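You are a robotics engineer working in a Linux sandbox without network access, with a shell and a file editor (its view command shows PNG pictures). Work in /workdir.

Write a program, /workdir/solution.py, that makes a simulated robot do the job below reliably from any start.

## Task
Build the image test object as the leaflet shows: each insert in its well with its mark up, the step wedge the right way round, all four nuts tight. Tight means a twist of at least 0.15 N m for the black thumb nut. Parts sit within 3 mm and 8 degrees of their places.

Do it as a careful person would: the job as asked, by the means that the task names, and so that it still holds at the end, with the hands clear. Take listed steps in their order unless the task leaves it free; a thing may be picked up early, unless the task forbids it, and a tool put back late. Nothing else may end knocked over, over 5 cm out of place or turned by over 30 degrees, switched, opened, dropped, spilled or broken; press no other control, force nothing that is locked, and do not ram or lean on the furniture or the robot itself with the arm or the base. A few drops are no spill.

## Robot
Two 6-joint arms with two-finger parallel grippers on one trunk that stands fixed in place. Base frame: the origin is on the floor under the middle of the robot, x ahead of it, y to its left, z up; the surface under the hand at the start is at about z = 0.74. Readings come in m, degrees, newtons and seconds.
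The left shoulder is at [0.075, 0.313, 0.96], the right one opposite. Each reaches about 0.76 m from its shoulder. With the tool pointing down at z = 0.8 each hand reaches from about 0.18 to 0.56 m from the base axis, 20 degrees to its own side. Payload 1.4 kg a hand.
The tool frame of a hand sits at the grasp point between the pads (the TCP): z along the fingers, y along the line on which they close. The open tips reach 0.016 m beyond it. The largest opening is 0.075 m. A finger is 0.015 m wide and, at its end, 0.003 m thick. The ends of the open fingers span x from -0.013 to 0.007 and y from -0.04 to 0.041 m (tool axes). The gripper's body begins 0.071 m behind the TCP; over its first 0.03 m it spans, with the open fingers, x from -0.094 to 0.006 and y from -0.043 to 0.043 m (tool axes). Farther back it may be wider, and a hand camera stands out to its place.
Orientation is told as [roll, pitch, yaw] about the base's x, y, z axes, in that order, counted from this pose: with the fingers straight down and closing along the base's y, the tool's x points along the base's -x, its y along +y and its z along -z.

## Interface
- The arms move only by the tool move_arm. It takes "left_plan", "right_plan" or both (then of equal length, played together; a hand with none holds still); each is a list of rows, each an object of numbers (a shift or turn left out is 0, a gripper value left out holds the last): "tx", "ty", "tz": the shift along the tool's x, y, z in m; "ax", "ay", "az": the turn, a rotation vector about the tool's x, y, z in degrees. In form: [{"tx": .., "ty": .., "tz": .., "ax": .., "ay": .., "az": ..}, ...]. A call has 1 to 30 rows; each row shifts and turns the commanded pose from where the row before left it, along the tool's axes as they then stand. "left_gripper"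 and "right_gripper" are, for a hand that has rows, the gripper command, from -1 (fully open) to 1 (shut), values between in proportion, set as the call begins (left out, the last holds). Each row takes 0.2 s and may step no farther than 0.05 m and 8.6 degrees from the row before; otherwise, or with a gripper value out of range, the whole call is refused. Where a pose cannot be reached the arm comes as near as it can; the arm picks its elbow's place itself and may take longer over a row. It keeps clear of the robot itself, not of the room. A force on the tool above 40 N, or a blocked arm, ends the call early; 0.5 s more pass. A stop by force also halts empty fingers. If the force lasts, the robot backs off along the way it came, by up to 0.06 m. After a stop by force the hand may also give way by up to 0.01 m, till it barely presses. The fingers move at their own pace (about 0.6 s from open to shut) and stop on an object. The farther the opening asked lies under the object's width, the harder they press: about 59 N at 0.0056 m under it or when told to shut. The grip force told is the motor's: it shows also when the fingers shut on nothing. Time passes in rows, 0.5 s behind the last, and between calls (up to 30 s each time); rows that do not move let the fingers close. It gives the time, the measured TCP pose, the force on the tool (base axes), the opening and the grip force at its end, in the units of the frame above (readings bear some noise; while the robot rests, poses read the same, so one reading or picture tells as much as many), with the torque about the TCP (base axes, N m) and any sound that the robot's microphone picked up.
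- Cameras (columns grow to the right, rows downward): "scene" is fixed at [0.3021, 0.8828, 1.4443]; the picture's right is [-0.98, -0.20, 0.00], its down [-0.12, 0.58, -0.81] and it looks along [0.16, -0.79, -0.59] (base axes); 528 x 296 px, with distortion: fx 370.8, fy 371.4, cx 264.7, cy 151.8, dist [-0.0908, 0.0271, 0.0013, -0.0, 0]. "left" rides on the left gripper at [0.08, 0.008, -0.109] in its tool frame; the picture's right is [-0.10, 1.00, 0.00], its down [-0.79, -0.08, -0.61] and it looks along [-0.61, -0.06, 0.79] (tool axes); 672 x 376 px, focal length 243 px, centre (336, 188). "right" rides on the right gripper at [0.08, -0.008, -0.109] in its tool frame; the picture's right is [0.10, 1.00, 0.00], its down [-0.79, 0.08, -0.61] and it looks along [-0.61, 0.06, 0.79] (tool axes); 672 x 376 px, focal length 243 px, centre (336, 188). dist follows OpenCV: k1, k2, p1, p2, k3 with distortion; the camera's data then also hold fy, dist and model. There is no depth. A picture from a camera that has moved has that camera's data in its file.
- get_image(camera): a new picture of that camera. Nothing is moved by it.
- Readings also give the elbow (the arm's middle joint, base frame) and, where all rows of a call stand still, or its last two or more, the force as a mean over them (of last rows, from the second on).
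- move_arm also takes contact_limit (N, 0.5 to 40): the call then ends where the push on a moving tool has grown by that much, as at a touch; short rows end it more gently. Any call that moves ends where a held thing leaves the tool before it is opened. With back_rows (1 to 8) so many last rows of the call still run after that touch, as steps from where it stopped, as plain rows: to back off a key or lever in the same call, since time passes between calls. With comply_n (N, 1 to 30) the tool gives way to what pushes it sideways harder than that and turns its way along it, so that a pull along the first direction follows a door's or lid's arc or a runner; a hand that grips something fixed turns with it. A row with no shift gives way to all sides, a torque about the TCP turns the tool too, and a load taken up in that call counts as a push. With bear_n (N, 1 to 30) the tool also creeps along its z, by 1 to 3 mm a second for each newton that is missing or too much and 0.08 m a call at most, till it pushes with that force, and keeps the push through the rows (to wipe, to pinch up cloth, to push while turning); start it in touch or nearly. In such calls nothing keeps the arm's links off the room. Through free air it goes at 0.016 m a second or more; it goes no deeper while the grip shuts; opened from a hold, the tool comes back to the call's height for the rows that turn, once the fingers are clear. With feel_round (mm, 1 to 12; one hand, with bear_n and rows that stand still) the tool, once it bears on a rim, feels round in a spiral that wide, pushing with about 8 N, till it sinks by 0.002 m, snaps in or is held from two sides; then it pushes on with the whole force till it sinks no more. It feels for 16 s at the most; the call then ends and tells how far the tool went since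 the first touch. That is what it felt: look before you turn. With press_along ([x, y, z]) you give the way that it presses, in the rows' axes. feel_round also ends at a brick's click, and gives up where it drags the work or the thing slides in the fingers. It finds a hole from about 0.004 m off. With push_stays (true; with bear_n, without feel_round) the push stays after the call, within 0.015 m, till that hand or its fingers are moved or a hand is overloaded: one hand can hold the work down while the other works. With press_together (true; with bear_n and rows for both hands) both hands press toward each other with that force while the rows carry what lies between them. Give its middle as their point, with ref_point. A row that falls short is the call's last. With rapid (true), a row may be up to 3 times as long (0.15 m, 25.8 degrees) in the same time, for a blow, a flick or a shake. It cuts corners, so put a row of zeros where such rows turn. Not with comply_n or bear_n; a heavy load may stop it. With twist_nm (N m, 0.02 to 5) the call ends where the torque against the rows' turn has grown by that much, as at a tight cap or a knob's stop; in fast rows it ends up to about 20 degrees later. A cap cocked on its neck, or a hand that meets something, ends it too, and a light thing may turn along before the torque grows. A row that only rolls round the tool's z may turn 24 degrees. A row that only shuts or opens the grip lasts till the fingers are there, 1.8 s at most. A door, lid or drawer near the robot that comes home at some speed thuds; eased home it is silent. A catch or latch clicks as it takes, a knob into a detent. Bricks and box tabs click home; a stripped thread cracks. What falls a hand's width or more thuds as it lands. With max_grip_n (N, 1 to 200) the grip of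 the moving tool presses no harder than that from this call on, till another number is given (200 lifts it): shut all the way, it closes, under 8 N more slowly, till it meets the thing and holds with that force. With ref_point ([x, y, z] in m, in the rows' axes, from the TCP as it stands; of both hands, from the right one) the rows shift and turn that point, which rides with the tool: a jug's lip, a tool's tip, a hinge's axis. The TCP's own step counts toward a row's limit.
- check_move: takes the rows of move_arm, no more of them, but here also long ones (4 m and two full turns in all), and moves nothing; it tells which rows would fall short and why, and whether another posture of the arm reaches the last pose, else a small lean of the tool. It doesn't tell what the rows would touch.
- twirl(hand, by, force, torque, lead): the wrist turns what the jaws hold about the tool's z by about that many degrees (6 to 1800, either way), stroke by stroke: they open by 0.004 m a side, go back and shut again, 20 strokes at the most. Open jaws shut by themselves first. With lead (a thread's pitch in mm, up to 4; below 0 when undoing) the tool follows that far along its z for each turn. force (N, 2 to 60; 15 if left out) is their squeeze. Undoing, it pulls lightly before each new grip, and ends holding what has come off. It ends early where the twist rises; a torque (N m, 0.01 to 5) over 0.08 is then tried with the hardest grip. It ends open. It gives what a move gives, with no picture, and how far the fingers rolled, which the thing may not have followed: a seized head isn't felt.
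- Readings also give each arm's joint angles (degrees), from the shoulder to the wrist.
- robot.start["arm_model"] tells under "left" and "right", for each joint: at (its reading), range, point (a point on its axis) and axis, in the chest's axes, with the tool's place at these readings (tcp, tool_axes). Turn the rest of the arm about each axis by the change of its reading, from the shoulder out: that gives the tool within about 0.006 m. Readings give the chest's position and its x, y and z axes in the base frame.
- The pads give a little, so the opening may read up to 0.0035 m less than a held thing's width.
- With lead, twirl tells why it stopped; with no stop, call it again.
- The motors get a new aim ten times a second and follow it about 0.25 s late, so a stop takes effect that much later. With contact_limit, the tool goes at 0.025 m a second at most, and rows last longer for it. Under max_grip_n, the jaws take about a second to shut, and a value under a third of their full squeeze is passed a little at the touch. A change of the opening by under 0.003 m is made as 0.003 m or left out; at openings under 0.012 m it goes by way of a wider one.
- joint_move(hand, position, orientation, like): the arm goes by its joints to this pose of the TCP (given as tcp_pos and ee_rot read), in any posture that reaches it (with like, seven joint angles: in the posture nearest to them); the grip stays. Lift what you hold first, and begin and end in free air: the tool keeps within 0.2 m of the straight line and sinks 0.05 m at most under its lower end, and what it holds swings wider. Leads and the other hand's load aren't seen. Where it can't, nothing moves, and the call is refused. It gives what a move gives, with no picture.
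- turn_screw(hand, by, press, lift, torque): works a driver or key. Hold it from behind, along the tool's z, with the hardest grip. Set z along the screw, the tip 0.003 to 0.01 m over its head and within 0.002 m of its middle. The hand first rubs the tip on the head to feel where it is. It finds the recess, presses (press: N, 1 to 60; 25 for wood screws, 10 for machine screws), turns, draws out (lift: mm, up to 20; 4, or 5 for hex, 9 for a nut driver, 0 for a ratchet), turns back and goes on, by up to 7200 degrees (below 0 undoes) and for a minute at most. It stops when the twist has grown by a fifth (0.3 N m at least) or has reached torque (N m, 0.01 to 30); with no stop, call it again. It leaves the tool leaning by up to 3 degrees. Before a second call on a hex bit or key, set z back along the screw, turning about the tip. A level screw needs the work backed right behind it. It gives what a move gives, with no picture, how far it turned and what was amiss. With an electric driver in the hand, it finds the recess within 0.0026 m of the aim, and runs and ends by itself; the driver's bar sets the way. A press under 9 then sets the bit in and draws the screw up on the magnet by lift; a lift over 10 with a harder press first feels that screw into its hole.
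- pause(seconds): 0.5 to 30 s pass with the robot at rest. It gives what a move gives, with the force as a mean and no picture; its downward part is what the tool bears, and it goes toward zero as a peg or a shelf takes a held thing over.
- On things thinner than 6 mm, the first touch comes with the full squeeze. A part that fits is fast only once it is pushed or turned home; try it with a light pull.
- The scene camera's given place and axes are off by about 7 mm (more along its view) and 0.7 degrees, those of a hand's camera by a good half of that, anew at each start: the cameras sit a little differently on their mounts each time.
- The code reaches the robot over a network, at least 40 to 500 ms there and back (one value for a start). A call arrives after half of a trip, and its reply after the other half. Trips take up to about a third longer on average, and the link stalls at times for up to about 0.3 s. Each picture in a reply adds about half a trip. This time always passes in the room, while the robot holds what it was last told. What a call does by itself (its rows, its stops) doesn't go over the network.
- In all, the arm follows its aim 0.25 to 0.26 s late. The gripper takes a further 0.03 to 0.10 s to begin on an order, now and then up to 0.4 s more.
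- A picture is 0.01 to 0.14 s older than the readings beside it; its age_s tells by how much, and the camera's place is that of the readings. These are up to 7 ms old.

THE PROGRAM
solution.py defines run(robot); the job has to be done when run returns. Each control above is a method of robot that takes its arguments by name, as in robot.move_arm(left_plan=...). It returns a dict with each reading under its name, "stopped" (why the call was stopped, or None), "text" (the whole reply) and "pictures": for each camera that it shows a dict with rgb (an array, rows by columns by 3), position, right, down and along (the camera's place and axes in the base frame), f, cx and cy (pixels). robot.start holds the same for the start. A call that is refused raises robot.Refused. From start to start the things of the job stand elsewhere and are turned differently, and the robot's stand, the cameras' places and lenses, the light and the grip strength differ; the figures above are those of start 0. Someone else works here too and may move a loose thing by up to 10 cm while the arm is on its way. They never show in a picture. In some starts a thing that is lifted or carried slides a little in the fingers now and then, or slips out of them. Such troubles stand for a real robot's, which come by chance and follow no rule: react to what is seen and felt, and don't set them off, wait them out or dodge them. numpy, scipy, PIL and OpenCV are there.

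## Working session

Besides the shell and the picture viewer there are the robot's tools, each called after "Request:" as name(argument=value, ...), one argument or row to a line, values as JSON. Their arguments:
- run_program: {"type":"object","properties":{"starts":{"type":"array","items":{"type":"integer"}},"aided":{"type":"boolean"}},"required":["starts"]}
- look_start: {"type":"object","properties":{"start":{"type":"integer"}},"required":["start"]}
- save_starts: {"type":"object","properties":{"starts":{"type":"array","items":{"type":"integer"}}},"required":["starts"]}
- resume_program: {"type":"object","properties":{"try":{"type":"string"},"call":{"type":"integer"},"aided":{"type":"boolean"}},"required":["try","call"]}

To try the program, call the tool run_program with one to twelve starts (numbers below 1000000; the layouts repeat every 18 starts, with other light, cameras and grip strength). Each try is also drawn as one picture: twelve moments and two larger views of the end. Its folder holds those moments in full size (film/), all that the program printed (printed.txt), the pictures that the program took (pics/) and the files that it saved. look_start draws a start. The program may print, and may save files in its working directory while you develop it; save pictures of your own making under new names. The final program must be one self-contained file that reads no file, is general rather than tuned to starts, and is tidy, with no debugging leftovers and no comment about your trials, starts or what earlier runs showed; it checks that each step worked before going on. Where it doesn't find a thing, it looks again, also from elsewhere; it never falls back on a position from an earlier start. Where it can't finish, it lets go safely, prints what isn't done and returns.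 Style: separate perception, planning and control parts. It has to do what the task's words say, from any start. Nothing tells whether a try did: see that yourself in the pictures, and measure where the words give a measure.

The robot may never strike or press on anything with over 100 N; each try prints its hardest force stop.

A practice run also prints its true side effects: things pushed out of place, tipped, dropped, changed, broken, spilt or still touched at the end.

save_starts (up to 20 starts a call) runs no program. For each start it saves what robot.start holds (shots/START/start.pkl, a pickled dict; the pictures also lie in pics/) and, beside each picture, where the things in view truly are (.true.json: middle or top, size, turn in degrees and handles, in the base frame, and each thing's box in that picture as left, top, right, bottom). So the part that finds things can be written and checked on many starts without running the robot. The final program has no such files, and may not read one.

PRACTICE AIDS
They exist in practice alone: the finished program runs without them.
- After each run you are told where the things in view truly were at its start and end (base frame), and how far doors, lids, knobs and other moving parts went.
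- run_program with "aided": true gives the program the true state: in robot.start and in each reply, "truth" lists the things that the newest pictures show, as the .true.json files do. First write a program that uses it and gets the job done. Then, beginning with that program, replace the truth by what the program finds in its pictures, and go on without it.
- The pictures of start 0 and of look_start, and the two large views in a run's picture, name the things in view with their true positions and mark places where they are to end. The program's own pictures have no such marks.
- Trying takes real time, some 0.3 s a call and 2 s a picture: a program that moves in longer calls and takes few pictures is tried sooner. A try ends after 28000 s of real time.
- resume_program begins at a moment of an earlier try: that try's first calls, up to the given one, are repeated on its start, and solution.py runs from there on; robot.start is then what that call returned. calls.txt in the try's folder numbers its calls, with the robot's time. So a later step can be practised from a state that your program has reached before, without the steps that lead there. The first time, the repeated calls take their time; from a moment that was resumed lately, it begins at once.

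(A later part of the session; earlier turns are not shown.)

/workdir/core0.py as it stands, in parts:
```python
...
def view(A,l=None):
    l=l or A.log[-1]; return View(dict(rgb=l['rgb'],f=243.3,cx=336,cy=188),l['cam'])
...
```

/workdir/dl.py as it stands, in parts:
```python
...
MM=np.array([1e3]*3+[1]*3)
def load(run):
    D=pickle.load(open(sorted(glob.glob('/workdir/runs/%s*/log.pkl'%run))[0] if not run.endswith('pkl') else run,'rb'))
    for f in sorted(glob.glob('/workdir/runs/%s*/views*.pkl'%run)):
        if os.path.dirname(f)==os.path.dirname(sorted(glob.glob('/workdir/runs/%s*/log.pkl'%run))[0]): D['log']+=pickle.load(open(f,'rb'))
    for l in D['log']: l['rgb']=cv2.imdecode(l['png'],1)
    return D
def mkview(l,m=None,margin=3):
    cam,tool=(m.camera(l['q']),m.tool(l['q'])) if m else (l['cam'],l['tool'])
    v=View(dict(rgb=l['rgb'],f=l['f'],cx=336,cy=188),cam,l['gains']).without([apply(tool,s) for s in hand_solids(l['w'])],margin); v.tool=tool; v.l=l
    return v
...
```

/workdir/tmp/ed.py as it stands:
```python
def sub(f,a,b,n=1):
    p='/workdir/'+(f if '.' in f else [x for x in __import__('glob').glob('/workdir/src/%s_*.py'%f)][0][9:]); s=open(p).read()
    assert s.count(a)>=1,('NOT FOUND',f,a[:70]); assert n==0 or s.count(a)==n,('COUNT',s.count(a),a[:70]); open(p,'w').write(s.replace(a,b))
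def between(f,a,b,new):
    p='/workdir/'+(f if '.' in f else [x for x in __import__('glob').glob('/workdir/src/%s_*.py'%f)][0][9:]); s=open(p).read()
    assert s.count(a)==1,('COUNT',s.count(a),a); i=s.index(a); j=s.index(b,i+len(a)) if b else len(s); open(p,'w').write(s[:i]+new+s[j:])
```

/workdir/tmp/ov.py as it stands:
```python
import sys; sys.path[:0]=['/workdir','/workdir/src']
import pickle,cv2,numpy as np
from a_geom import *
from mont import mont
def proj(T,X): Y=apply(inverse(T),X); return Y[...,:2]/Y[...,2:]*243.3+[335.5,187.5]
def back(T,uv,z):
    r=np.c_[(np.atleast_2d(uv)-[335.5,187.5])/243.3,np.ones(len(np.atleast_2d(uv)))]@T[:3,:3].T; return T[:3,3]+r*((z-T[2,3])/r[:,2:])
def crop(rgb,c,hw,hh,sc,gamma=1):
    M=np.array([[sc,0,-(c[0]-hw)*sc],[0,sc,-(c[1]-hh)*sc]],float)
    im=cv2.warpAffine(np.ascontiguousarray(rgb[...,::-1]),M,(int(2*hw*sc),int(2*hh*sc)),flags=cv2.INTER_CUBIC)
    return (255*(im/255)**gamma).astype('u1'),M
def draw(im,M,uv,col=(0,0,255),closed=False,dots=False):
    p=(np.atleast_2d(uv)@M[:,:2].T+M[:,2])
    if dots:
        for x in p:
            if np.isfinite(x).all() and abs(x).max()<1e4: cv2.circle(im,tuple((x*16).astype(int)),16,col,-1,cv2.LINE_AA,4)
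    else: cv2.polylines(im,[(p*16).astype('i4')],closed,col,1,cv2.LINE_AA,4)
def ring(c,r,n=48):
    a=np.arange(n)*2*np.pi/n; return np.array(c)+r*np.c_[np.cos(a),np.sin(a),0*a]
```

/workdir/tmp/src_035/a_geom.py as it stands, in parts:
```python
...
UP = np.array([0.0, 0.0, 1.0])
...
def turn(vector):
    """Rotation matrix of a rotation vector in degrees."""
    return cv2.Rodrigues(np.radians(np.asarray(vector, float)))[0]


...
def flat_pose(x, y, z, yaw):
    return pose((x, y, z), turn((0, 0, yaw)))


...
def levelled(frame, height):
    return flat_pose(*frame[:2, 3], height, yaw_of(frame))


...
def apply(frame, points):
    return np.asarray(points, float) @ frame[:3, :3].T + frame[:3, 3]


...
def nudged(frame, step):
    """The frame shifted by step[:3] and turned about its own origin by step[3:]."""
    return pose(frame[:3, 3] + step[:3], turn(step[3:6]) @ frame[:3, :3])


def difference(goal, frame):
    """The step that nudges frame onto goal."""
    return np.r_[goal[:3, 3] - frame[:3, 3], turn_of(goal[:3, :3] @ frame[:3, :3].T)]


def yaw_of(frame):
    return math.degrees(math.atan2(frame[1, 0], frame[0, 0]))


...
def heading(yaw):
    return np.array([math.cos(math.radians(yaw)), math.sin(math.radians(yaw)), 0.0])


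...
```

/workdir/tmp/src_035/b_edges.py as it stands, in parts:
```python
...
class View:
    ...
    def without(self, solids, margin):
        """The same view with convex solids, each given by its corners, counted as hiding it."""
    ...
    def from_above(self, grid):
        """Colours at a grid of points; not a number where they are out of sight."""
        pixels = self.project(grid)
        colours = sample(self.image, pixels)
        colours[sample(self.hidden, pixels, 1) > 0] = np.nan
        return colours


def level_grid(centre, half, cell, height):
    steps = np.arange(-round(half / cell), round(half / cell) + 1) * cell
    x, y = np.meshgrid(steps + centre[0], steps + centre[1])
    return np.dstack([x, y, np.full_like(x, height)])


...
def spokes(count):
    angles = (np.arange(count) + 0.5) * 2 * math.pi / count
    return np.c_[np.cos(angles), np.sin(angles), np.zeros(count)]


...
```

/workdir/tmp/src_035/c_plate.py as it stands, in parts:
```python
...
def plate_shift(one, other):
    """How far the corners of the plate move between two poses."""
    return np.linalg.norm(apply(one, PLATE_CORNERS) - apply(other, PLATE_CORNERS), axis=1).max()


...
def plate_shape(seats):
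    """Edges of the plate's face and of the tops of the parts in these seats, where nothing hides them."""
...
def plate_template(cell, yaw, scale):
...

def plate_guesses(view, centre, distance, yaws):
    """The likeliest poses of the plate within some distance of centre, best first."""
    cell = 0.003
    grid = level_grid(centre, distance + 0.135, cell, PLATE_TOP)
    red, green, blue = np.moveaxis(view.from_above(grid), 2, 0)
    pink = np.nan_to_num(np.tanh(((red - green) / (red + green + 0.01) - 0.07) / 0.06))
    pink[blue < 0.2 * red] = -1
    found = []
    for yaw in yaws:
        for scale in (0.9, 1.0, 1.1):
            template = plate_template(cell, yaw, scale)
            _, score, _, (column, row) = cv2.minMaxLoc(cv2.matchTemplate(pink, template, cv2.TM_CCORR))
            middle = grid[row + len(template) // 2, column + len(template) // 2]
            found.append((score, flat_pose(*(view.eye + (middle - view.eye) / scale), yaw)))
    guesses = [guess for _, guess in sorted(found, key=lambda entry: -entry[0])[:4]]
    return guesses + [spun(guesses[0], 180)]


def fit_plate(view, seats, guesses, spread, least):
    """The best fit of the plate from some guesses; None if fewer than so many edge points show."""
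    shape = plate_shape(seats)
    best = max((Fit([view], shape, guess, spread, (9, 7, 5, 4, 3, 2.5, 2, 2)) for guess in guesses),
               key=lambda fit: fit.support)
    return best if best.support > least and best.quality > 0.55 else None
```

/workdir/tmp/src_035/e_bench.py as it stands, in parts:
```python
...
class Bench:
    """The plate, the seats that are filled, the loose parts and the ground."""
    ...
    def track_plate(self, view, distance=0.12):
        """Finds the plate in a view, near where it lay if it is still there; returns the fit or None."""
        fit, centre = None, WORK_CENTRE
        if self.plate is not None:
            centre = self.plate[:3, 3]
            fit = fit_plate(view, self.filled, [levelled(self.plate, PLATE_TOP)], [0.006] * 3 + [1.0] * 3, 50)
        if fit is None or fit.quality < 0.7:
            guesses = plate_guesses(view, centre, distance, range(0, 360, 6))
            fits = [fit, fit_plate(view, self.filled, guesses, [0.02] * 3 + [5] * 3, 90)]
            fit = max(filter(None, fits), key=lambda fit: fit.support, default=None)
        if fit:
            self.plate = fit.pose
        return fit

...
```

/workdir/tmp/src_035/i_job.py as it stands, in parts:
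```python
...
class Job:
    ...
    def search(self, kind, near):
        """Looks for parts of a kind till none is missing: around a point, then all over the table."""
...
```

```bash
cd /workdir && ./sl 036_start10 405 478 120 | grep -v "^\[[0-9]*\] move"; ./sl 036_start10 540 640 120 | grep -v "^\[[0-9]*\] move"
```

```text
[407] confirm nut True d [1.7 -1.6 0.4 -0. -0. -0.] err None
[409] close w22.9 27.1
[414] grasp 0 nut [49.7 -17.6 74.7] ('R', 0, False)
[416] confirm nut True d [-0.6 -1. 0.2 0. 0. 0.] err None
[419] close w22.9 27.2
[421] held q1.00 c0.99 s0.57 d [0.3 -0.1 -1.3 -0.1 0.2 -0.]
[421] plate find_plate<approach n300 q0.73 d[1.1 -1.9 -0.2 -1. -0.6 -0.1] err[10.8 4.4 0.2 -0.4 -0.1 1.]
[423] CONTACT nut -1.4 off [0.5 -0.6]
[425] THREADED False
[428] held q0.79 c0.98 s0.57 d [0.4 -0. 0.1 0.1 -1.5 0.]
[428] plate find_plate<approach None None 
[430] held q0.75 c0.99 s0.53 d [-0.2 0.1 2. -0. 3.1 -0.]
[430] plate <genexpr><find_plate None None 
[432] held q0.85 c0.99 s0.57 d [0.3 0.1 -0.3 0.1 -1.9 -0.]
[432] plate <genexpr><find_plate n283 q0.75 d[26.6 88.6 19.3 -9.9 -0.9 17.] err[8.3 7. 19.5 -10. -2.6 0.1]
[435] held q0.93 c0.98 s0.57 d [0.6 -0.1 1.8 0.1 -0.3 0.]
[435] plate find_plate<approach None None 
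[437] held q0.50 c1.00 s0.57 d [0. 0. 0. 0. 0. 0.]
[437] plate <genexpr><find_plate None None 
[439] held q0.53 c1.00 s0.58 d [0.2 0.2 0.7 -0.1 -0.4 -0.]
[439] plate <genexpr><find_plate None None 
[441] held q0.61 c0.99 s0.60 d [0.1 0. 0.3 -0. 1.1 -0.]
[441] plate <genexpr><find_plate None None 
[441] PRINT Trying again: the pink plate was lost from sight.
[446] searched nut [(array([29.3, -0.9, 79.4]), 0, np.float64(3.8)), (array([67.2, -37.2, 75.2]), 0, np.float64(2.7))]
[446] grasp 0 nut [29.3 -0.9 79.4] ('R', 0, False)
[448] plate tour<use None None 
[450] plate tour<use None None 
[452] plate tour<use None None 
[454] plate tour<use None None 
[456] plate tour<use None None 
[458] plate tour<use None None 
[460] plate tour<use None None 
[462] plate tour<use None None 
[464] plate tour<use None None 
[466] plate tour<use None None 
[468] plate tour<use None None 
[470] plate tour<use None None 
[472] plate tour<use None None 
[474] plate tour<use None None 
[476] plate tour<use None None 
[476] PRINT Trying again: the right arm could not be calibrated.
[478] searched nut [(array([29.3, -0.9, 79.4]), 0, np.float64(3.8)), (array([67.2, -37.2, 75.2]), 0, np.float64(2.7))]
[478] grasp 0 nut [29.3 -0.9 79.4] ('R', 0, False)
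[540] plate tour<use None None 
[540] PRINT Trying again: the right arm could not be calibrated.
[542] searched nut [(array([29.3, -0.9, 79.4]), 0, np.float64(3.8)), (array([67.2, -37.2, 75.2]), 0, np.float64(2.7))]
[542] grasp 0 nut [29.3 -0.9 79.4] ('R', 0, False)
[544] plate tour<use None None 
[546] plate tour<use None None 
[548] plate tour<use None None 
[550] plate tour<use None None 
[552] plate tour<use None None 
[554] plate tour<use None None 
[556] plate tour<use None None 
[558] plate tour<use n272 q0.73 d[-29. 9.7 -18.4 10. 1.4 -15.7] err[10.3 6.7 1. -0.3 0.2 0.3]
[560] plate tour<use n307 q0.81 d[-0.1 0.9 1. -0.1 0.8 0.4] err[10.2 7.5 1. -0.1 0.8 0.7]
[562] plate tour<use n302 q0.77 d[-0.2 0.2 0.2 -0. 0.6 0.4] err[9.8 7.1 0.2 -0. 0.6 1.]
[562] tour right 3 misfit 0.86 [-0.4 0. -0.2 -1.1 -0.9 -2.1 0.2 -0. 0. -0.1 0.1 0.1 -0.8 0.2 0.6 -0.1 -0.9 0.1 0.2 -0.5]
[564] confirm nut True d [-1.7 2.3 1.1 0. 0. -0.] err None
[566] close w22.0 26.6
[568] held q0.81 c1.00 s0.53 d [0.5 -0.1 -0.6 -0.1 1.5 -0.]
[568] plate find_plate<approach None None 
[570] held q0.87 c1.00 s0.53 d [0.4 0.1 -0.5 -0. 1.5 -0.]
[570] plate <genexpr><find_plate None None 
[572] held q0.84 c1.00 s0.53 d [0.4 -0. -0.7 -0.1 1.5 -0.]
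[572] plate <genexpr><find_plate None None 
[574] held q0.91 c1.00 s0.53 d [0.5 -0.1 -0.6 -0.1 0.5 0.]
[574] plate <genexpr><find_plate None None 
[574] PRINT Trying again: the pink plate was lost from sight.
[579] searched nut [(array([38.5, -5. , 76.2]), 0, np.float64(4.6)), (array([67.2, -37.2, 75.2]), 0, np.float64(2.7))]
[579] grasp 0 nut [38.5 -5. 76.2] ('R', 0, False)
[581] confirm nut True d [4.6 -17.2 -14.9 0. -0. 0.] err None
[581] grasp 0 nut [38.9 -6.7 74.7] ('R', 0, False)
[583] confirm nut True d [1. -1.8 -0.2 0. -0. 0.] err None
[585] close w21.5 26.4
[587] held q0.90 c0.99 s0.57 d [0.2 0. -0.2 0. 0.3 0.]
[587] plate find_plate<approach None None 
[589] held q0.95 c1.00 s0.57 d [0. -0.2 -0.1 -0.1 -0. 0.]
[589] plate <genexpr><find_plate None None 
[591] held q0.97 c1.00 s0.57 d [0. 0. -0.1 -0.1 0.3 0.]
[591] plate <genexpr><find_plate None None 
[593] held q0.80 c1.00 s0.57 d [-0.1 -0.1 0.1 -0.1 -0.5 0.]
[593] plate <genexpr><find_plate None None 
[593] PRINT Trying again: the pink plate was lost from sight.
[598] searched nut [(array([38.7, -4.9, 76.2]), 0, np.float64(6.1)), (array([67.2, -37.2, 75.2]), 0, np.float64(2.7))]
[598] grasp 0 nut [38.7 -4.9 76.2] ('R', 0, False)
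[600] confirm nut True d [-1.3 -1.1 -15.6 -0. 0. -0.] err None
[602] close w22.3 27.3
[605] held q0.86 c0.97 s0.63 d [0.6 -0.1 0.8 -0. -0.6 0.]
[605] plate find_plate<approach None None 
[607] held q0.92 c0.99 s0.63 d [0.2 -0. -0.5 0. 0.1 0.]
[607] plate <genexpr><find_plate None None 
[609] held q0.97 c1.00 s0.63 d [0.1 -0.1 -0.2 -0.1 0.2 0.]
[609] plate <genexpr><find_plate None None 
[611] held q0.86 c1.00 s0.63 d [0.1 0. -0.1 0. -0.4 0.]
[611] plate <genexpr><find_plate None None 
[611] PRINT Trying again: the pink plate was lost from sight.
[616] searched nut [(array([38.4, -4.7, 74.7]), 0, np.float64(6.8)), (array([67.2, -37.2, 75.2]), 0, np.float64(2.7))]
[616] grasp 0 nut [38.4 -4.7 74.7] ('L', 0, False)
[619] plate tour<use None None 
[621] plate tour<use None None 
[623] plate tour<use n318 q0.82 d[-0.1 -10.9 -0. -0.1 0.3 1.8] err[10.8 7.1 -0. -0.1 0.2 0.5]
[625] plate tour<use None None 
[627] plate tour<use None None 
[629] plate tour<use None None 
[631] plate tour<use None None 
[633] plate tour<use n329 q0.84 d[-0.8 -11.4 0.3 -0.1 0.2 1.4] err[10.1 6.5 0.3 -0.1 0.2 0.1]
[635] plate tour<use n257 q0.73 d[-0. 0.3 0.2 0.1 0.4 0.] err[9.9 6.3 0.2 0.1 0.4 0.2]
[637] plate tour<use n259 q0.70 d[-0.1 -0.5 -0.6 -0.1 0.2 0.] err[9.9 5.6 -0.6 -0.1 0.2 0.2]
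[637] tour left 3 misfit 0.40 [-1.4 0.4 0.3 -0.5 -0.8 -0.4 0.2 0.5 -0. 0.2 0.2 0.1 1.2 -1.3 0.2 0.1 -0.6 0.4 -0.5 0.1]
[639] confirm nut True d [1. 1.2 -0. -0. 0. -0.] err [-274.9 332. -4.1]
```

```bash
cd /workdir && cat > tmp/q2.py <<'E'
from dl import *
D=load(sys.argv[1]); out=[]
for l in D['log']:
    if l['call'] in map(int,sys.argv[2:]):
        v=mkview(l); grid=level_grid(l['plate'][:3,3],0.255,0.003,PLATE_TOP); c=v.from_above(grid)
        r,g,b=np.moveaxis(c,2,0); p=np.nan_to_num((r-g)/(r+g+.01),nan=-1)
        a=np.uint8(255*np.clip(np.nan_to_num(c),0,1)**(1/2.6)); m=cv2.applyColorMap(np.uint8(np.clip((p+.4)/.8,0,1)*255),cv2.COLORMAP_JET)[...,::-1]
        out.append(cv2.resize(np.vstack([a,m]),(260,520)))
cv2.imwrite('tmp/m.png',np.hstack(out)[...,::-1])
E
./r q2 036_start10 428 430 432 448 589
```

```text
(no output)
```

View /workdir/tmp/m.png

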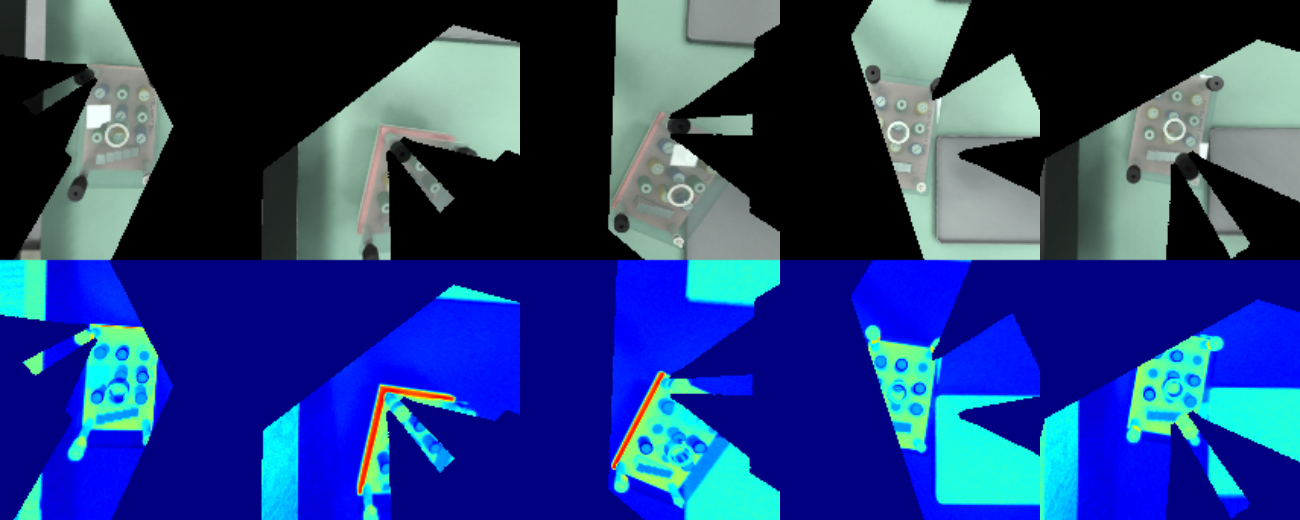

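```bash
cd /workdir && cat src/b_edges.py | sed -n 95,210p; nproc; cat > tmp/q3.py <<'E'
from dl import *
import multiprocessing as mp, collections
cv2.setNumThreads(1)
def work(run):
    D=load(run); out=[]; rng=np.random.default_rng(0); off=[]
    def tp(l):
        for t in l['truth'] or []:
            if 'insert plate' in t['name']: return flat_pose(*t['centre'][:2],PLATE_TOP,t['yaw'])
    L=[l for l in D['log'] if l['call']>70 and tp(l) is not None and 'fit' in l]
    off=np.median([difference(l['fit'],tp(l)) for l in L if l['fit'] is not None],0)
    for l in L[::int(sys.argv[1])]:
        v=mkview(l); true=nudged(tp(l),off)
        if l['held'] and l['held']!='cover': k=next(k for k in KINDS if k.name==l['held']); v=v.without([apply(l['tool']@l.get('grip2',l['grip']),k.corners)],2)
        b=Bench(); b.filled=[b.seats[i] for i in l['filled']]
        ref=fit_plate(v,b.filled,[levelled(true,PLATE_TOP)],[0.006]*3+[1.0]*3,50)
        if ref: true=ref.pose
        b.plate=nudged(true,np.r_[rng.uniform(.02,.1)*heading(rng.uniform(0,360)),0,0,rng.uniform(-30,30)])
        t=time.time(); f=b.track_plate(v); t=time.time()-t
        res='lost' if f is None else 'ok' if plate_shift(f.pose,true)<(.004 if ref else .009) else 'rough' if plate_shift(levelled(f.pose,.76),levelled(true,.76))<.015 else 'WRONG'
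        out.append((run,l['call'],'cover' if 14 in l['filled'] or l['held']=='cover' else 'open',l['tag'].split('<')[0],res,t,f and (f.support,round(f.quality,2)),ref and (ref.support,round(ref.quality,2)),f and difference(f.pose,true)*MM))
    return out
with mp.Pool(4) as p: R=sum(p.map(work,['033_start23','033_start24']+['036_start%d'%i for i in (7,8,10,11,12)]),[])
for k,n in sorted(collections.Counter(r[2:5] for r in R).items()): print(k,n)
print('time',np.mean([r[5] for r in R]))
for r in [r for r in R if r[4]=='WRONG'][:14]: print(r[0][4:],r[1],r[2],*r[6:8],np.round(r[8]))
E
time OMP_NUM_THREADS=1 OPENBLAS_NUM_THREADS=1 ./r q3 1
```

```text
def rectangle_edges(centre, half_x, half_y, colour, spacing=0.004):
    rows = []
    for sign in (1, -1):
        for out, along in (((sign * half_x, 0, 0), (0, half_y - 0.002, 0)),
                           ((0, sign * half_y, 0), (half_x - 0.002, 0, 0))):
            middle = np.add(centre, out)
            rows.append(line_edges(middle - along, middle + along, unit(np.array(out)), colour,
                                   spacing))
    return np.vstack(rows)


def cylinder_edges(eye, radius, bottom, top, fillet, colour, count=40):
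    """The outline of an upright cylinder with rounded rims, as seen from eye."""
    out, rows = spokes(count), []
    facing = out @ eye > radius
    for height, side in ((bottom + fillet, -1), (top - fillet, 1)):
        rim = circle_edges(height * UP, radius - fillet, colour, count)
        rise = eye[2] - height
        rim[:, :3] += fillet * unit(out * rise - np.outer(out @ eye - radius, UP)) * np.sign(rise)
        rows.append(rim[facing == (side * rise < 0)])
    distance = math.hypot(*eye[:2])
    for sign in (1, -1) if distance > 1.2 * radius else ():
        out = heading(bearing(eye) + sign * math.degrees(math.acos(radius / distance)))
        rows.append(line_edges(radius * out + bottom * UP, radius * out + top * UP, out, colour, 0.002))
    return np.vstack(rows)


def crossing(eye, points, radius, bottom, top):
    """Whether the lines from eye through some points meet an upright cylinder."""
    sight = eye - points
    slope = sight[:, :2] / (sight[:, 2:] + 1e-9)
    rise = -(points[:, :2] * slope).sum(1) / (np.square(slope).sum(1) + 1e-9)
    rise = np.clip(rise, bottom - points[:, 2], top - points[:, 2])
    return np.linalg.norm(points[:, :2] + slope * rise[:, None], axis=1) < radius


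class EdgeMatch:
    """Where the edges of a shape at a given pose are found in one view."""

    def __init__(self, view, shape, frame, reach):
        rows = shape(apply(inverse(frame), view.eye))
        points = apply(frame, rows[:, :3])
        pixels = view.project(points)
        keep = sample(view.hidden, pixels[None], 1)[0] == 0
        keep &= (points - view.eye) @ view.camera[:3, 2] > 0.03
        self.view, self.share = view, keep.mean()
        rows, points, pixels = rows[keep], points[keep], pixels[keep]
        self.local, self.normals, self.found = rows[:, :3], pixels, pixels
        self.strength = np.zeros(len(rows))
        if not len(rows):
            return
        along = view.project(points + 1e-4 * rows[:, 3:6] @ frame[:3, :3].T) - pixels
        out = view.project(points + 1e-4 * rows[:, 6:9] @ frame[:3, :3].T) - pixels
        normals = unit(along[:, ::-1] * (1, -1))
        normals *= np.where((normals * out).sum(1) < 0, -1, 1)[:, None]
        offsets = np.arange(-reach - 1, reach + 1.01, 0.5)
        profiles = sample(view.image, pixels[:, None] + offsets[:, None] * normals[:, None])
        drops = np.nan_to_num(profiles[:, :-2] - profiles[:, 2:])
        colours = rows[:, 9:12]
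        drops = np.where(colours.any(1)[:, None], np.einsum("nsc,nc->ns", drops, colours),
                         np.linalg.norm(drops, axis=2) / math.sqrt(3))
        offsets = offsets[1:-1]
        best = 1 + np.argmax((drops * np.exp(-0.5 * (offsets / reach) ** 2))[:, 1:-1], 1)
        index = np.arange(len(rows))
        before, peak, after = (drops[index, best + k] for k in (-1, 0, 1))
        bend = np.minimum(before - 2 * peak + after, -1e-9)
        shift = offsets[best] + np.clip(0.25 * (before - after) / bend, -0.5, 0.5)
        level = np.nan_to_num(profiles[index, best + 1].mean(1), nan=1.0)
        valid = (peak >= before) & (peak >= after) & np.isfinite(profiles).all((1, 2))
        self.strength = np.where(valid, peak / (level + 0.01), 0)
        self.normals, self.found = normals, pixels + shift[:, None] * normals

    def misses(self, frame):
        """Distances in pixels from the found edges, and their slopes for a nudge of the frame."""
        view = self.view
        points = apply(frame, self.local)
        local = (points - view.eye) @ view.camera[:3, :3]
        flat = local[:, :2] / local[:, 2:]
        misses = ((flat * view.focal + view.centre - self.found) * self.normals).sum(1)
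        slope = np.c_[self.normals, -(self.normals * flat).sum(1)] * view.focal / local[:, 2:]
        slope = slope @ view.camera[:3, :3].T
        return misses, np.c_[slope, np.radians(np.cross(points - frame[:3, 3], slope))]


class Fit:
    """The pose of a shape that best explains its edges in some views.

    spread holds the standard deviations of the guess (three shifts, three turns), in the axes
    of `axes`. support counts the edge points that agree with the result, and quality is their
    share of all that should show. All edges may seem shifted outward alike, by about EDGE_BIAS px.
    """

    def __init__(self, views, shape, guess, spread, reaches=(6, 4, 2.5, 2), start=None, axes=np.eye(3)):
        basis = np.kron(np.eye(2), axes)
        prior = block_diag(basis @ np.diag(1 / np.square(spread)) @ basis.T, EDGE_BIAS ** -2)
        self.pose = guess if start is None else start
        for reach in reaches:
            matches = [EdgeMatch(view, shape, self.pose, reach) for view in views]
            trust = np.clip(np.concatenate([m.strength for m in matches]) / FAINT - 0.5, 0, 1)
            for scale in (0.5 * reach, 0.3 * reach, 0.2 * reach, 0.2 * reach):
                misses, slopes = map(np.concatenate, zip(*(m.misses(self.pose) for m in matches)))
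                slopes = np.c_[slopes, np.ones(len(slopes))]
                weights = trust / (1 + (misses / scale) ** 2) / (0.3 + 0.1 * reach) ** 2
                information = slopes.T @ (slopes * weights[:, None]) + prior
                pull = prior[:, :6] @ difference(guess, self.pose) - slopes.T @ (weights * misses)
                self.pose = nudged(self.pose, np.linalg.solve(information, pull))
        self.matches, self.misses = matches, misses
        self.agree = trust * (np.abs(misses) < 0.8)
        self.support = self.agree.sum()
        self.quality = self.support / max(len(misses), 1)
        self.deviation = np.sqrt(np.diag(np.linalg.inv(information)))[:6]
2
('cover', 'find_plate', 'lost') 85
('cover', 'find_plate', 'ok') 32
('cover', 'inspect', 'lost') 30
('cover', 'inspect', 'ok') 14
('cover', 'look_at', 'lost') 72
('cover', 'look_at', 'ok') 5
('cover', 'look_at', 'rough') 2
('open', 'find_plate', 'lost') 1
('open', 'find_plate', 'ok') 100
('open', 'inspect', 'lost') 1
('open', 'inspect', 'ok') 99
('open', 'look_at', 'lost') 4
('open', 'look_at', 'ok') 50
time 0.5725704804815427
real	1m46.823s
user	3m2.604s
sys	0m0.709s
```

```bash
cd /workdir && cat > tmp/q4.py <<'E'
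from dl import *
for run in ['030_start1','033_start23','033_start24']+['036_start%d'%i for i in (7,8,10,11,12)]:
    D=load(run); A=[];T=[]
    for l in D['log']:
        if 14 in l['filled'] and l.get('fit') is not None:
            v=mkview(l); pts=np.array([(x+.019,y+s*.019,0) for x,y in WELLS.values() for s in (1,-1)])
            r,g,b=v.from_above(apply(l['fit'],pts)[None])[0].T; A.append(np.nanmedian((r-g)/(r+g+.01)))
        if l['tag'].startswith('take') and l['tool'][0,3]>.5:
            v=mkview(l); r,g,b=v.from_above((l['tool'][:3,3]*(1,1,0)+.744*UP+.025*spokes(24))[None])[0].T; T.append(np.nanmedian((r-g)/(r+g+.01)))
    print(run,np.nanpercentile(A,[0,10,50,90]),np.nanpercentile(T,[10,50,90,100]))
E
./r q4 2>&1 | grep -v Warn
```

```text
030_start1 [-0.07 -0.05 -0.04 -0.  ] [-0.08 -0.08 -0.07 -0.07]
033_start23 [-0.12 -0.03 -0.01  0.02] [-0.06 -0.06 -0.05 -0.05]
033_start24 [-0.04 -0.03  0.01  0.03] [-0.07 -0.05 -0.03 -0.03]
036_start7 [-0.12 -0.07 -0.01  0.03] [-0.07 -0.06 -0.05 -0.05]
036_start8 [-0.12 -0.06 -0.03  0.01] [-0.08 -0.07 -0.06 -0.06]
036_start10 [-0.16 -0.11 -0.04 -0.01] [-0.08 -0.08 -0.07 -0.07]
036_start11 [-0.13 -0.06 -0.03 -0.01] [-0.09 -0.08 -0.07 -0.07]
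036_start12 [-0.11 -0.07 -0.02 -0.01] [-0.09 -0.08 -0.07 -0.06]
```

```bash
cd /workdir/tmp && sed -n 1,94p ../src/b_edges.py && cat > e18.py <<'E'
from ed import *
sub('c','''def plate_guesses(view, centre, distance, yaws):
    """The likeliest poses of the plate within some distance of centre, best first."""''','''def guesses_by_colour(view, centre, distance):
    """The likeliest poses of the bare plate within some distance of centre. The view's pose may be rough."""''')
sub('c','''    for yaw in yaws:
        for scale in (0.9, 1.0, 1.1):
            template = plate_template(cell, yaw, scale)
            _, score, _, (column, row) = cv2.minMaxLoc(cv2.matchTemplate(pink, template, cv2.TM_CCORR))
            middle = grid[row + len(template) // 2, column + len(template) // 2]
            found.append((score, flat_pose(*(view.eye + (middle - view.eye) / scale), yaw)))
''','''    for yaw, scale in itertools.product(range(0, 360, 6), (0.9, 1.0, 1.1)):
        template = plate_template(cell, yaw, scale)
        _, score, _, (column, row) = cv2.minMaxLoc(cv2.matchTemplate(pink, template, cv2.TM_CCORR))
        middle = grid[row + len(template) // 2, column + len(template) // 2]
        found.append((score, flat_pose(*(view.eye + (middle - view.eye) / scale), yaw)))
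''')
sub('c','''def fit_plate(''','''def edge_slants(colours):
    """For each cell a complex number: near 1 in size on an edge, with twice the angle of the edge's normal."""
    north, east = np.gradient(np.log(colours + 0.01), axis=(0, 1))
    slants = np.nan_to_num(((east + 1j * north) ** 2).sum(2))
    return slants / (np.abs(slants) + 0.02)


def guesses_by_edges(view, seats, plate, distance):
    """The likeliest poses of the plate within some distance of where it lay, also where the cover dims its colour."""
    cell, margin = 0.003, 42
    rows = plate_shape(seats)(UP)[::2]
    layers = {z: edge_slants(view.from_above(level_grid(plate[:3, 3], distance + margin * cell, cell, PLATE_TOP + z)))
              for z in set(rows[:, 2])}
    size, found = len(layers[0]) - 2 * margin, []
    for yaw in yaw_of(plate) + np.arange(-75, 76, 3):
        corners = np.round(rows[:, :3] @ turn((0, 0, yaw)).T / cell).astype(int) + margin
        slants = np.complex64((rows[:, 6:9] @ turn((0, 0, yaw)).T @ (1, -1j, 0)) ** 2)
        votes = sum(slant * layers[z][y:y + size, x:x + size] for (x, y, _), z, slant in zip(corners, rows[:, 2], slants))
        _, score, _, place = cv2.minMaxLoc(np.float32(votes.real))
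        found.append((score, flat_pose(*(plate[:2, 3] + cell * (np.array(place) - size // 2)), PLATE_TOP, yaw)))
    return [guess for _, guess in sorted(found, key=lambda entry: -entry[0])[:6]]


def fit_plate(''')
between('e','''        fit, centre = None, WORK_CENTRE''','''        if fit:
            self.plate = fit.pose''','''        fit, spread = None, [0.006] * 3 + [1.0] * 3
        if self.plate is not None:
            fit = fit_plate(view, self.filled, [levelled(self.plate, PLATE_TOP)], spread, 50)
        if fit is None or fit.quality < 0.7:
            if self.filled:
                guesses = guesses_by_edges(view, self.filled, self.plate, distance)
            else:
                guesses = guesses_by_colour(view, WORK_CENTRE if self.plate is None else self.plate[:3, 3], distance)
                spread = [0.02] * 3 + [5] * 3
            fits = filter(None, [fit, fit_plate(view, self.filled, guesses, spread, 90)])
            fit = max(fits, key=lambda fit: fit.support, default=None)
''')
E
python3 e18.py; cd ..; time OMP_NUM_THREADS=1 OPENBLAS_NUM_THREADS=1 ./r q3 1
```

```text
from a_geom import *
# ----------------------------------------------------------------------------
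# Perception: pictures, and fitting known shapes to their edges
# ----------------------------------------------------------------------------

GAMMA = 2.6
FAINT = 0.04
EDGE_BIAS = 0.15
WHITE, BLACK, ANY = np.full(3, 1 / 3), np.full(3, -1 / 3), np.zeros(3)


class View:
    """A picture in linear light, with the pose of its camera."""

    def __init__(self, picture, camera, gains=(1, 1, 1)):
        linear = (picture["rgb"].astype(np.float32) / 255) ** GAMMA * np.float32(gains)
        self.image = cv2.GaussianBlur(linear, (0, 0), 0.7)
        self.camera = camera
        self.focal = picture["f"]
        self.centre = np.array([picture["cx"], picture["cy"]]) - 0.5
        self.hidden = np.zeros(linear.shape[:2], np.uint8)

    @property
    def eye(self):
        return self.camera[:3, 3]

    def project(self, points):
        local = (points - self.eye) @ self.camera[:3, :3]
        return local[..., :2] / np.maximum(local[..., 2:], 1e-3) * self.focal + self.centre

    def rays(self, pixels):
        flat = (np.asarray(pixels, float) - self.centre) / self.focal
        return np.concatenate([flat, np.ones(flat.shape[:-1] + (1,))], -1) @ self.camera[:3, :3].T

    def on_level(self, pixels, height):
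        rays = self.rays(pixels)
        return self.eye + rays * ((height - self.eye[2]) / np.minimum(rays[..., 2:], -1e-3))

    def without(self, solids, margin):
        """The same view with convex solids, each given by its corners, counted as hiding it."""
        mask = np.zeros_like(self.hidden)
        for corners in solids:
            corners = corners[(corners - self.eye) @ self.camera[:3, 2] > 0.02]
            if len(corners) > 2:
                hull = cv2.convexHull(np.round(self.project(corners)).astype(np.int32))
                cv2.fillConvexPoly(mask, hull, 1)
        view = copy.copy(self)
        view.hidden = self.hidden | cv2.dilate(mask, np.ones((2 * margin + 1,) * 2, np.uint8))
        return view

    def from_above(self, grid):
        """Colours at a grid of points; not a number where they are out of sight."""
        pixels = self.project(grid)
        colours = sample(self.image, pixels)
        colours[sample(self.hidden, pixels, 1) > 0] = np.nan
        return colours


def level_grid(centre, half, cell, height):
    steps = np.arange(-round(half / cell), round(half / cell) + 1) * cell
    x, y = np.meshgrid(steps + centre[0], steps + centre[1])
    return np.dstack([x, y, np.full_like(x, height)])


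def sample(image, pixels, outside=np.nan):
    grid = pixels.reshape(-1, pixels.shape[-2], 2).astype(np.float32)
    values = cv2.remap(image, grid, None, cv2.INTER_LINEAR, borderMode=cv2.BORDER_CONSTANT,
                       borderValue=(outside,) * 4)
    return values.reshape(pixels.shape[:-1] + image.shape[2:])


def edges(points, along, outward, colour):
    """Rows of edge points: place, direction, outward side, and the colour that drops outward.

    A colour of zeros stands for a change of any kind.
    """
    return np.hstack(np.broadcast_arrays(np.atleast_2d(points), along, outward, colour))


def spokes(count):
    angles = (np.arange(count) + 0.5) * 2 * math.pi / count
    return np.c_[np.cos(angles), np.sin(angles), np.zeros(count)]


def circle_edges(centre, radius, colour, count=32):
    out = spokes(count)
    return edges(np.array(centre) + radius * out, np.cross(UP, out), out, colour)


def line_edges(start, end, outward, colour, spacing=0.003):
    start, end = np.array(start, float), np.array(end, float)
    count = max(1, round(np.linalg.norm(end - start) / spacing))
    steps = (np.arange(count)[:, None] + 0.5) / count
    return edges(start + steps * (end - start), unit(end - start), outward, colour)
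('cover', 'find_plate', 'ok') 116
('cover', 'find_plate', 'rough') 1
('cover', 'inspect', 'ok') 44
('cover', 'look_at', 'lost') 4
('cover', 'look_at', 'ok') 74
('cover', 'look_at', 'rough') 1
('open', 'find_plate', 'lost') 1
('open', 'find_plate', 'ok') 100
('open', 'inspect', 'ok') 100
('open', 'look_at', 'lost') 4
('open', 'look_at', 'ok') 50
time 0.3012673753680605
real	1m2.008s
user	1m43.915s
sys	0m0.650s
```

```bash
cd /workdir && cat > tmp/q5.py <<'E'
import glob,re,numpy as np
for f in sorted(glob.glob('/workdir/runs/%s*/dev.txt'%sys.argv[1])):
    out=[]
    for l in open(f):
        m=re.search(r'^\[(\d+) .* plate (\S+) n\d+ q\S+ d\[([^\]]*)\]',l)
        if m and int(m[1])>45 and 'haul' not in m[2]:
            d=np.array(m[3].split(),float)
            if np.linalg.norm(d[:2])>14: out.append('%s plate %s'%(m[1],d[[0,1,5]].round()))
        m=re.search(r'^\[(\d+) .* confirm (.*) (True|False) d \[([^\]]*)\]',l)
        if m and (m[3]=='False' or np.linalg.norm(np.array(m[4].split(),float)[:2])>12): out.append('%s %s %s'%(m[1],m[2],m[3]))
        if 'left the tool' in l and 'STOPPED' in l or 'left the fingers' in l: out.append(l.split()[0][1:]+' slip')
    print(f.split('/')[3],out)
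E
./r q5 03; ./sl 036_start11 92 135 120 | grep -v "^\[[0-9]*\] move"
```

```text
030_start1 ['104 slip', '136 yellow insert False', '217 step wedge True', '246 step wedge True']
030_start2 ['84 blue insert True', '123 yellow insert True', '149 yellow insert True', '187 green insert True', '199 step wedge True', '201 step wedge True', '203 step wedge True', '339 spacer False', '350 spacer False', '359 spacer False', '366 spacer False', '398 slip', '664 slip', '665 slip', '935 red plug False', '946 red plug False', '957 red plug False', '968 red plug False', '979 red plug False', '990 red plug False', '1001 red plug False', '1012 red plug False', '1023 red plug False', '1034 red plug False', '1045 red plug False', '1056 red plug False', '1067 red plug False', '1078 red plug False']
030_start3 ['128 yellow insert False', '381 slip', '498 slip', '537 slip', '575 nut False']
030_start4 ['113 yellow insert False', '122 yellow insert False', '139 yellow insert False', '148 yellow insert False', '169 yellow insert False', '186 yellow insert False', '362 cover True', '377 nut True', '446 nut True', '512 nut True', '526 slip', '564 nut False']
031_start2 []
031_start3 ['93 blue insert False']
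033_start23 ['155 green insert False']
033_start24 ['112 yellow insert False', '277 cover False']
034_start23 []
035_start23 []
036_start10 ['432 plate [27. 89. 17.]', '558 plate [-29.  10. -16.]', '581 nut True']
036_start11 ['117 blue insert False']
036_start12 ['86 blue insert False', '433 slip']
036_start7 ['166 green insert True', '230 spacer True', '246 spacer True', '261 spacer True']
036_start8 []
036_start9 []
[92] CONTACT blue -5.0 off [-1. 0.7]
[93] SUNK True [0.4 -0.5 -0.4]
[97] plate inspect<finish n308 q0.90 d[0. 0.2 0.3 -0. -0. 0.] err[-1.8 4. 0.8 -0.2 0.1 0.3]
[97] height 0.2 yaw -7.5 q0.92 c0.93 s1.00 true [1. 0.8 0. -4.]
[99] plate inspect<finish n296 q0.85 d[-0.9 -1.2 -0.9 0.3 -0.1 -0.3] err[-2.7 2.9 -0.1 0.1 0. 0.1]
[99] height 1.0 yaw -3.2 q0.89 c0.90 s1.00 true [1. 0.8 0. -4.]
[101] plate inspect<finish n271 q0.86 d[0.7 0.5 0.8 -0.1 0.2 0.1] err[-1.9 3.4 0.6 -0. 0.2 0.2]
[101] height 2.7 yaw -4.0 q0.87 c1.00 s1.00 true [1. 0.8 0. -4.]
[101] PRINT Trying again: the blue is not home in its seat.
[104] searched blue [(array([59.4, 36.4, 75.8]), 0, np.float64(3.1)), (array([33. , 1.6, 76.5]), 0, 1.0)]
[104] grasp 0 blue [33. 1.6 76.5] ('R', 0, False)
[107] plate tour<use n305 q0.86 d[-0.6 -1.2 -1.1 0.3 0.1 0.2] err[-2.6 2.2 -0.5 0.3 0.3 0.4]
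[109] plate tour<use n303 q0.86 d[0.3 0.6 0.4 0.1 -0. 0.] err[-1.7 4.1 0.4 0.1 -0. 0.3]
[111] plate tour<use n338 q0.86 d[0.7 -0.2 0.2 -0.1 0.1 -0.1] err[-1.4 3.3 0.2 -0.1 0.1 0.1]
[113] plate tour<use n298 q0.86 d[-0.3 -0.5 0.7 -0. 0.3 0.1] err[-2.4 3. 0.7 0. 0.3 0.3]
[115] plate tour<use n283 q0.85 d[0.5 -0.7 0.3 -0.1 0.1 0.] err[-1.5 2.8 0.3 -0.1 0.1 0.3]
[115] tour right 5 misfit 0.33 [-0.1 0.3 0.1 -0.1 -0.4 0.8 -0. -0. 0. -0. -0. 0. -0.8 -0.3 0.6 0.1 -0.5 0.1 0.2 0.2]
[117] confirm blue False d [0. 0. 0. 0. 0. 0.] err [-2.8 4.2 0.8]
[117] PRINT Trying again: the blue is not where it was.
[121] plate inspect<recover n311 q0.88 d[-0.6 0.1 0.1 0.2 0.3 0.1] err[-2.6 3.6 0.1 0.2 0.3 0.4]
[121] height 1.0 yaw -2.9 q0.89 c0.95 s1.00 true [1. 0.8 0. -4.]
[121] searched blue [(array([59.4, 36.4, 75.8]), 0, np.float64(3.1))]
[122] plate inspect<finish n310 q0.88 d[-0. -0. 0. -0. 0. 0.] err[-2.7 3.6 0.2 0.2 0.3 0.4]
[122] height 0.7 yaw -3.0 q0.87 c0.95 s1.00 true [1. 0.8 0. -4.]
[122] CHECKPOINT 3 call 122 cpu 24
[122] grasp 0 blue [59.4 36.4 75.8] ('L', 20, False)
[125] confirm blue True d [-2.1 -0.6 0. 0.1 0. 1.4] err [-5.1 7.1 0.5]
[127] close w20.6 30.4
[130] held q0.98 c0.92 s0.72 d [0.2 -0.1 -0. 1.6 -0.3 4.3]
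[130] plate find_plate<approach n208 q0.83 d[-0. -0.9 -0.3 -0.4 0.1 -0.3] err[-2.7 2.7 -0.1 -0.1 0.4 0.]
[132] CONTACT blue -10.7 off [-0.8 1.]
[132] SUNK True [-0.8 1. -0.7]
```

```bash
cd /workdir && ./sl 036_start12 345 450 125 | grep -v "move trace<run_down\|move travel\|close w22\|<twist"
```

```text
[346] move slide<at_nut<pull_tight 4 miss [-1.1 -1. -1.9 -0.2 0.4 0.] w40.6 z833.3
[346] TIGHT strokes 11
[346] CHECKPOINT 17 call 346 cpu 39
[346] grasp 0 nut [55.6 -24. 75.1] ('R', 0, False)
[349] confirm nut True d [2.4 1. -0.5 0. 0. 0.] err None
[350] move slide<take 6 miss [0.1 -0.2 -0.7 -0.1 -0.2 -0.] w40.6 z763.3
[353] held q0.62 c1.00 s0.53 d [-0.2 -0.2 -0.9 -0. -0.3 0.]
[353] plate find_plate<approach n134 q0.78 d[0.1 1.7 2.2 0.6 -0.3 0.] err[12.6 -1.8 1.2 -0.1 0.3 0.4]
[354] move slide<put 4 miss [-0. -0.8 -0.6 -0.2 0.2 -0.] w22.9 z815.0
[355] move trace<press<put 8 miss [-2. -2.2 2. -0.7 0.1 0.1] w22.9 z811.7
[355] CONTACT nut 0.0 off [-2. -2.2]
[356] move trace<press<screw 9 miss [-4.5 4. -0.3 0.7 0.6 0.7] w22.9 z811.4
[357] move slide<screw<put 4 miss [-1. -0.3 -1.9 0.1 0.3 0.2] w22.9 z821.5
[357] THREADED False
[360] held q0.72 c0.97 s0.53 d [0. 0.1 -1. -0. -1.5 0.]
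[360] plate find_plate<approach n150 q0.85 d[-0.8 3.5 -0.6 0.1 -0.1 -1.3] err[11.8 -1.3 0.5 -0. 0.3 0.]
[361] move slide<put 4 miss [0.2 0.6 0.1 0.3 0.1 0.1] w22.9 z814.2
[362] move trace<press<put 8 miss [-0.5 0.6 4.2 -0.2 -0.3 0.2] w22.9 z812.3
[362] CONTACT nut 2.2 off [-0.5 0.6]
[363] move trace<press<screw 20 miss [-0.9 0.2 0.4 -0.2 -0.2 0.] w22.9 z812.7
[364] move trace<press<screw 9 miss [-5.3 -3.7 0.1 -1. 0.8 0.5] w22.9 z812.3
[365] move slide<screw<put 4 miss [-1.8 -1.4 -2.6 -0.3 0.5 0.1] w22.9 z821.7
[365] THREADED False
[368] held q0.70 c0.98 s0.53 d [-0. -0. -0.1 -0. -0.7 0.]
[368] plate find_plate<approach n140 q0.80 d[-0.4 -0. 0.2 -0.1 0.1 0.1] err[11.5 -1.3 0.8 -0.1 0.4 0.1]
[369] move slide<put 4 miss [0.7 0.1 -0.3 0.1 0.3 -0.] w22.9 z814.0
[370] move trace<press<put 8 miss [-0.4 0.8 4.1 0. -0.6 0.1] w22.9 z812.3
[370] CONTACT nut 2.1 off [-0.4 0.8]
[371] move trace<press<screw 20 miss [-0.8 0.5 0.1 -0.2 -0.2 0.3] w22.9 z812.5
[372] move trace<press<screw 9 miss [-5.3 -3.8 0.3 -1.2 0.5 0.6] w22.9 z812.6
[373] move slide<screw<put 4 miss [-1. -0.6 -2.3 -0.2 0.4 0.] w22.9 z822.3
[373] THREADED False
[373] PRINT Trying again: the nut did not go in.
[375] move slide<set_down<free_hand 5 miss [-0.6 -0.9 4.6 -0.2 0.2 0.1] w22.9 z759.9
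[378] searched nut [(array([65.3, -24. , 75.2]), 0, np.float64(3.3)), (array([60.7, -24. , 75.1]), 0, np.float64(2.7)), (arra
[378] grasp 0 nut [33.5 -16.1 74.9] ('R', 0, False)
[380] confirm nut True d [1.2 -3.6 -2. -0. -0. 0.] err None
[381] move slide<take 6 miss [0.2 -0.4 -0.1 -0. -0.1 -0.] w42.9 z760.0
[384] held q0.65 c0.98 s0.57 d [1.1 0. 1.4 0. -2.1 -0.]
[384] plate find_plate<approach n130 q0.78 d[0.6 -0.2 0.3 -0. 0.1 0.1] err[12. -1.5 1.1 -0.1 0.5 0.2]
[385] move slide<put 4 miss [-0.2 -2.5 -2.5 -0.5 0.5 -0.2] w21.5 z815.6
[386] move trace<press<put 8 miss [-1.8 0.3 -0.2 -0.1 0.1 -0.] w21.5 z811.8
[386] CONTACT nut -2.2 off [-1.8 0.3]
[387] move trace<press<screw 9 miss [-0.9 0.5 -0.3 -0.1 -0.1 0.2] w21.5 z811.5
[388] move slide<screw<put 4 miss [-1.6 -1.2 -11.1 -0.5 0.2 0.] w21.5 z812.4
[389] move slide<screw<put 2 miss [-1.5 -0.5 0.1 -0.3 0.1 0.2] w21.5 z811.5
[389] THREADED True
[394] plate find_plate<approach n136 q0.83 d[-0.8 -0.1 -1.2 0. -0.1 0.3] err[12.3 -1.7 -0.1 -0.1 0.3 0.5]
[395] move slide<at_nut<run_down 6 miss [-0.3 0.8 0.7 0.1 -0.1 0.2] w40.3 z805.3
[399] close w23.2 22.0
[426] close w21.5 22.1
[433] STOPPED stopped in row 5 (right hand): the held thing left the tool; the commanded pose is now the measured one
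[436] move slide<at_nut<run_down 4 miss [-1.5 -2.5 -3.3 -0.8 0.5 0.1] w40.6 z828.7
[437] plate inspect<tighten n231 q0.74 d[-1.1 0.5 0.7 0.1 0.1 -0.1] err[12.1 -1.1 0.6 -0. 0.4 0.4]
[437] height -0.6 q0.82 c0.99 s1.00 true 
[440] plate find_plate<approach n244 q0.72 d[0.2 -0.9 -0.3 0.3 -0. 0.1] err[12.3 -2. 0.3 0.2 0.4 0.5]
[441] move slide<at_nut<pull_tight 6 miss [-0.2 -0.3 1.1 -0.1 -0.1 0.] w40.6 z806.7
[443] PRINT Trying again: the nut is not tight yet.
[446] move slide<free_hand<recover 4 miss [-0.1 0.2 -1.5 0. 0.1 0.] w28.4 z828.5
[446] searched nut [(array([65.3, -24. , 75.2]), 0, np.float64(3.3)), (array([60.7, -24. , 75.1]), 0, np.float64(2.7))]
[448] plate find_plate<approach n142 q0.83 d[0.9 0.7 -0.4 -0.2 0.1 -0.] err[12.2 -1.3 -0. -0. 0.5 0.5]
[449] move slide<at_nut<run_down 6 miss [-0.1 0.4 0.4 0.1 0.3 -0.] w40.3 z805.2
```

```bash
cd /workdir && cat tmp/y1.py; ./r y1 036_start11 036_start12 036_start8 2>&1 | cut -c1-110 | head -60
```

```text
from dl import *
# y1 RUN...: changes of the seated inserts' yaw over a run
S=leaflet()
for run in sys.argv[1:]:
  D=load(run); last={}; print(run)
  for l in D['log']:
    tp=[t for t in l['truth'] or [] if 'insert plate' in t['name']]
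    if not tp: continue
    tp=flat_pose(*tp[0]['centre'][:2],PLATE_TOP,tp[0]['yaw']); ch=[]
    for i,s in enumerate(S[:6]):
        if i not in l['filled']: continue
        for t in l['truth']:
            if kind_of(t) is s.kind and np.linalg.norm(apply(inverse(tp),t['centre'])-s.frame[:3,3])<.005:
                y=round(wrap(t['yaw']-yaw_of(tp),s.kind.symmetry))
                if abs(y-last.get(i,0))>1: ch.append('%d:%d'%(i,y)); last[i]=y
    if ch: print('  ',l['call'],l['tag'],len(l['filled']),*ch)
036_start11
   97 inspect<finish 2 1:-4
   136 inspect<finish 3 2:2
   314 find_plate<approach 16 0:2
   387 find_plate<approach 17 1:-6 2:4
   454 find_plate<approach 17 2:8
   466 find_plate<approach 18 2:10 3:-2 4:2
   538 find_plate<approach 19 0:4 1:-4 2:12 5:2
036_start12
   118 inspect<finish 3 2:2
   158 inspect<finish 6 5:2
   303 find_plate<approach 16 2:5 5:5
   360 find_plate<approach 16 1:-3
   394 find_plate<approach 17 3:3
   490 find_plate<approach 18 5:1
   542 take<fill 18 4:2
   567 find_plate<approach 19 0:-2 1:-5
036_start8
   111 inspect<finish 3 2:2
   305 find_plate<approach 15 1:-2 2:-2 3:9 4:-4 5:-7
   316 find_plate<approach 16 4:-1
   383 find_plate<approach 17 0:2 2:-4 3:4 5:-4
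   451 find_plate<approach 17 0:-3
```

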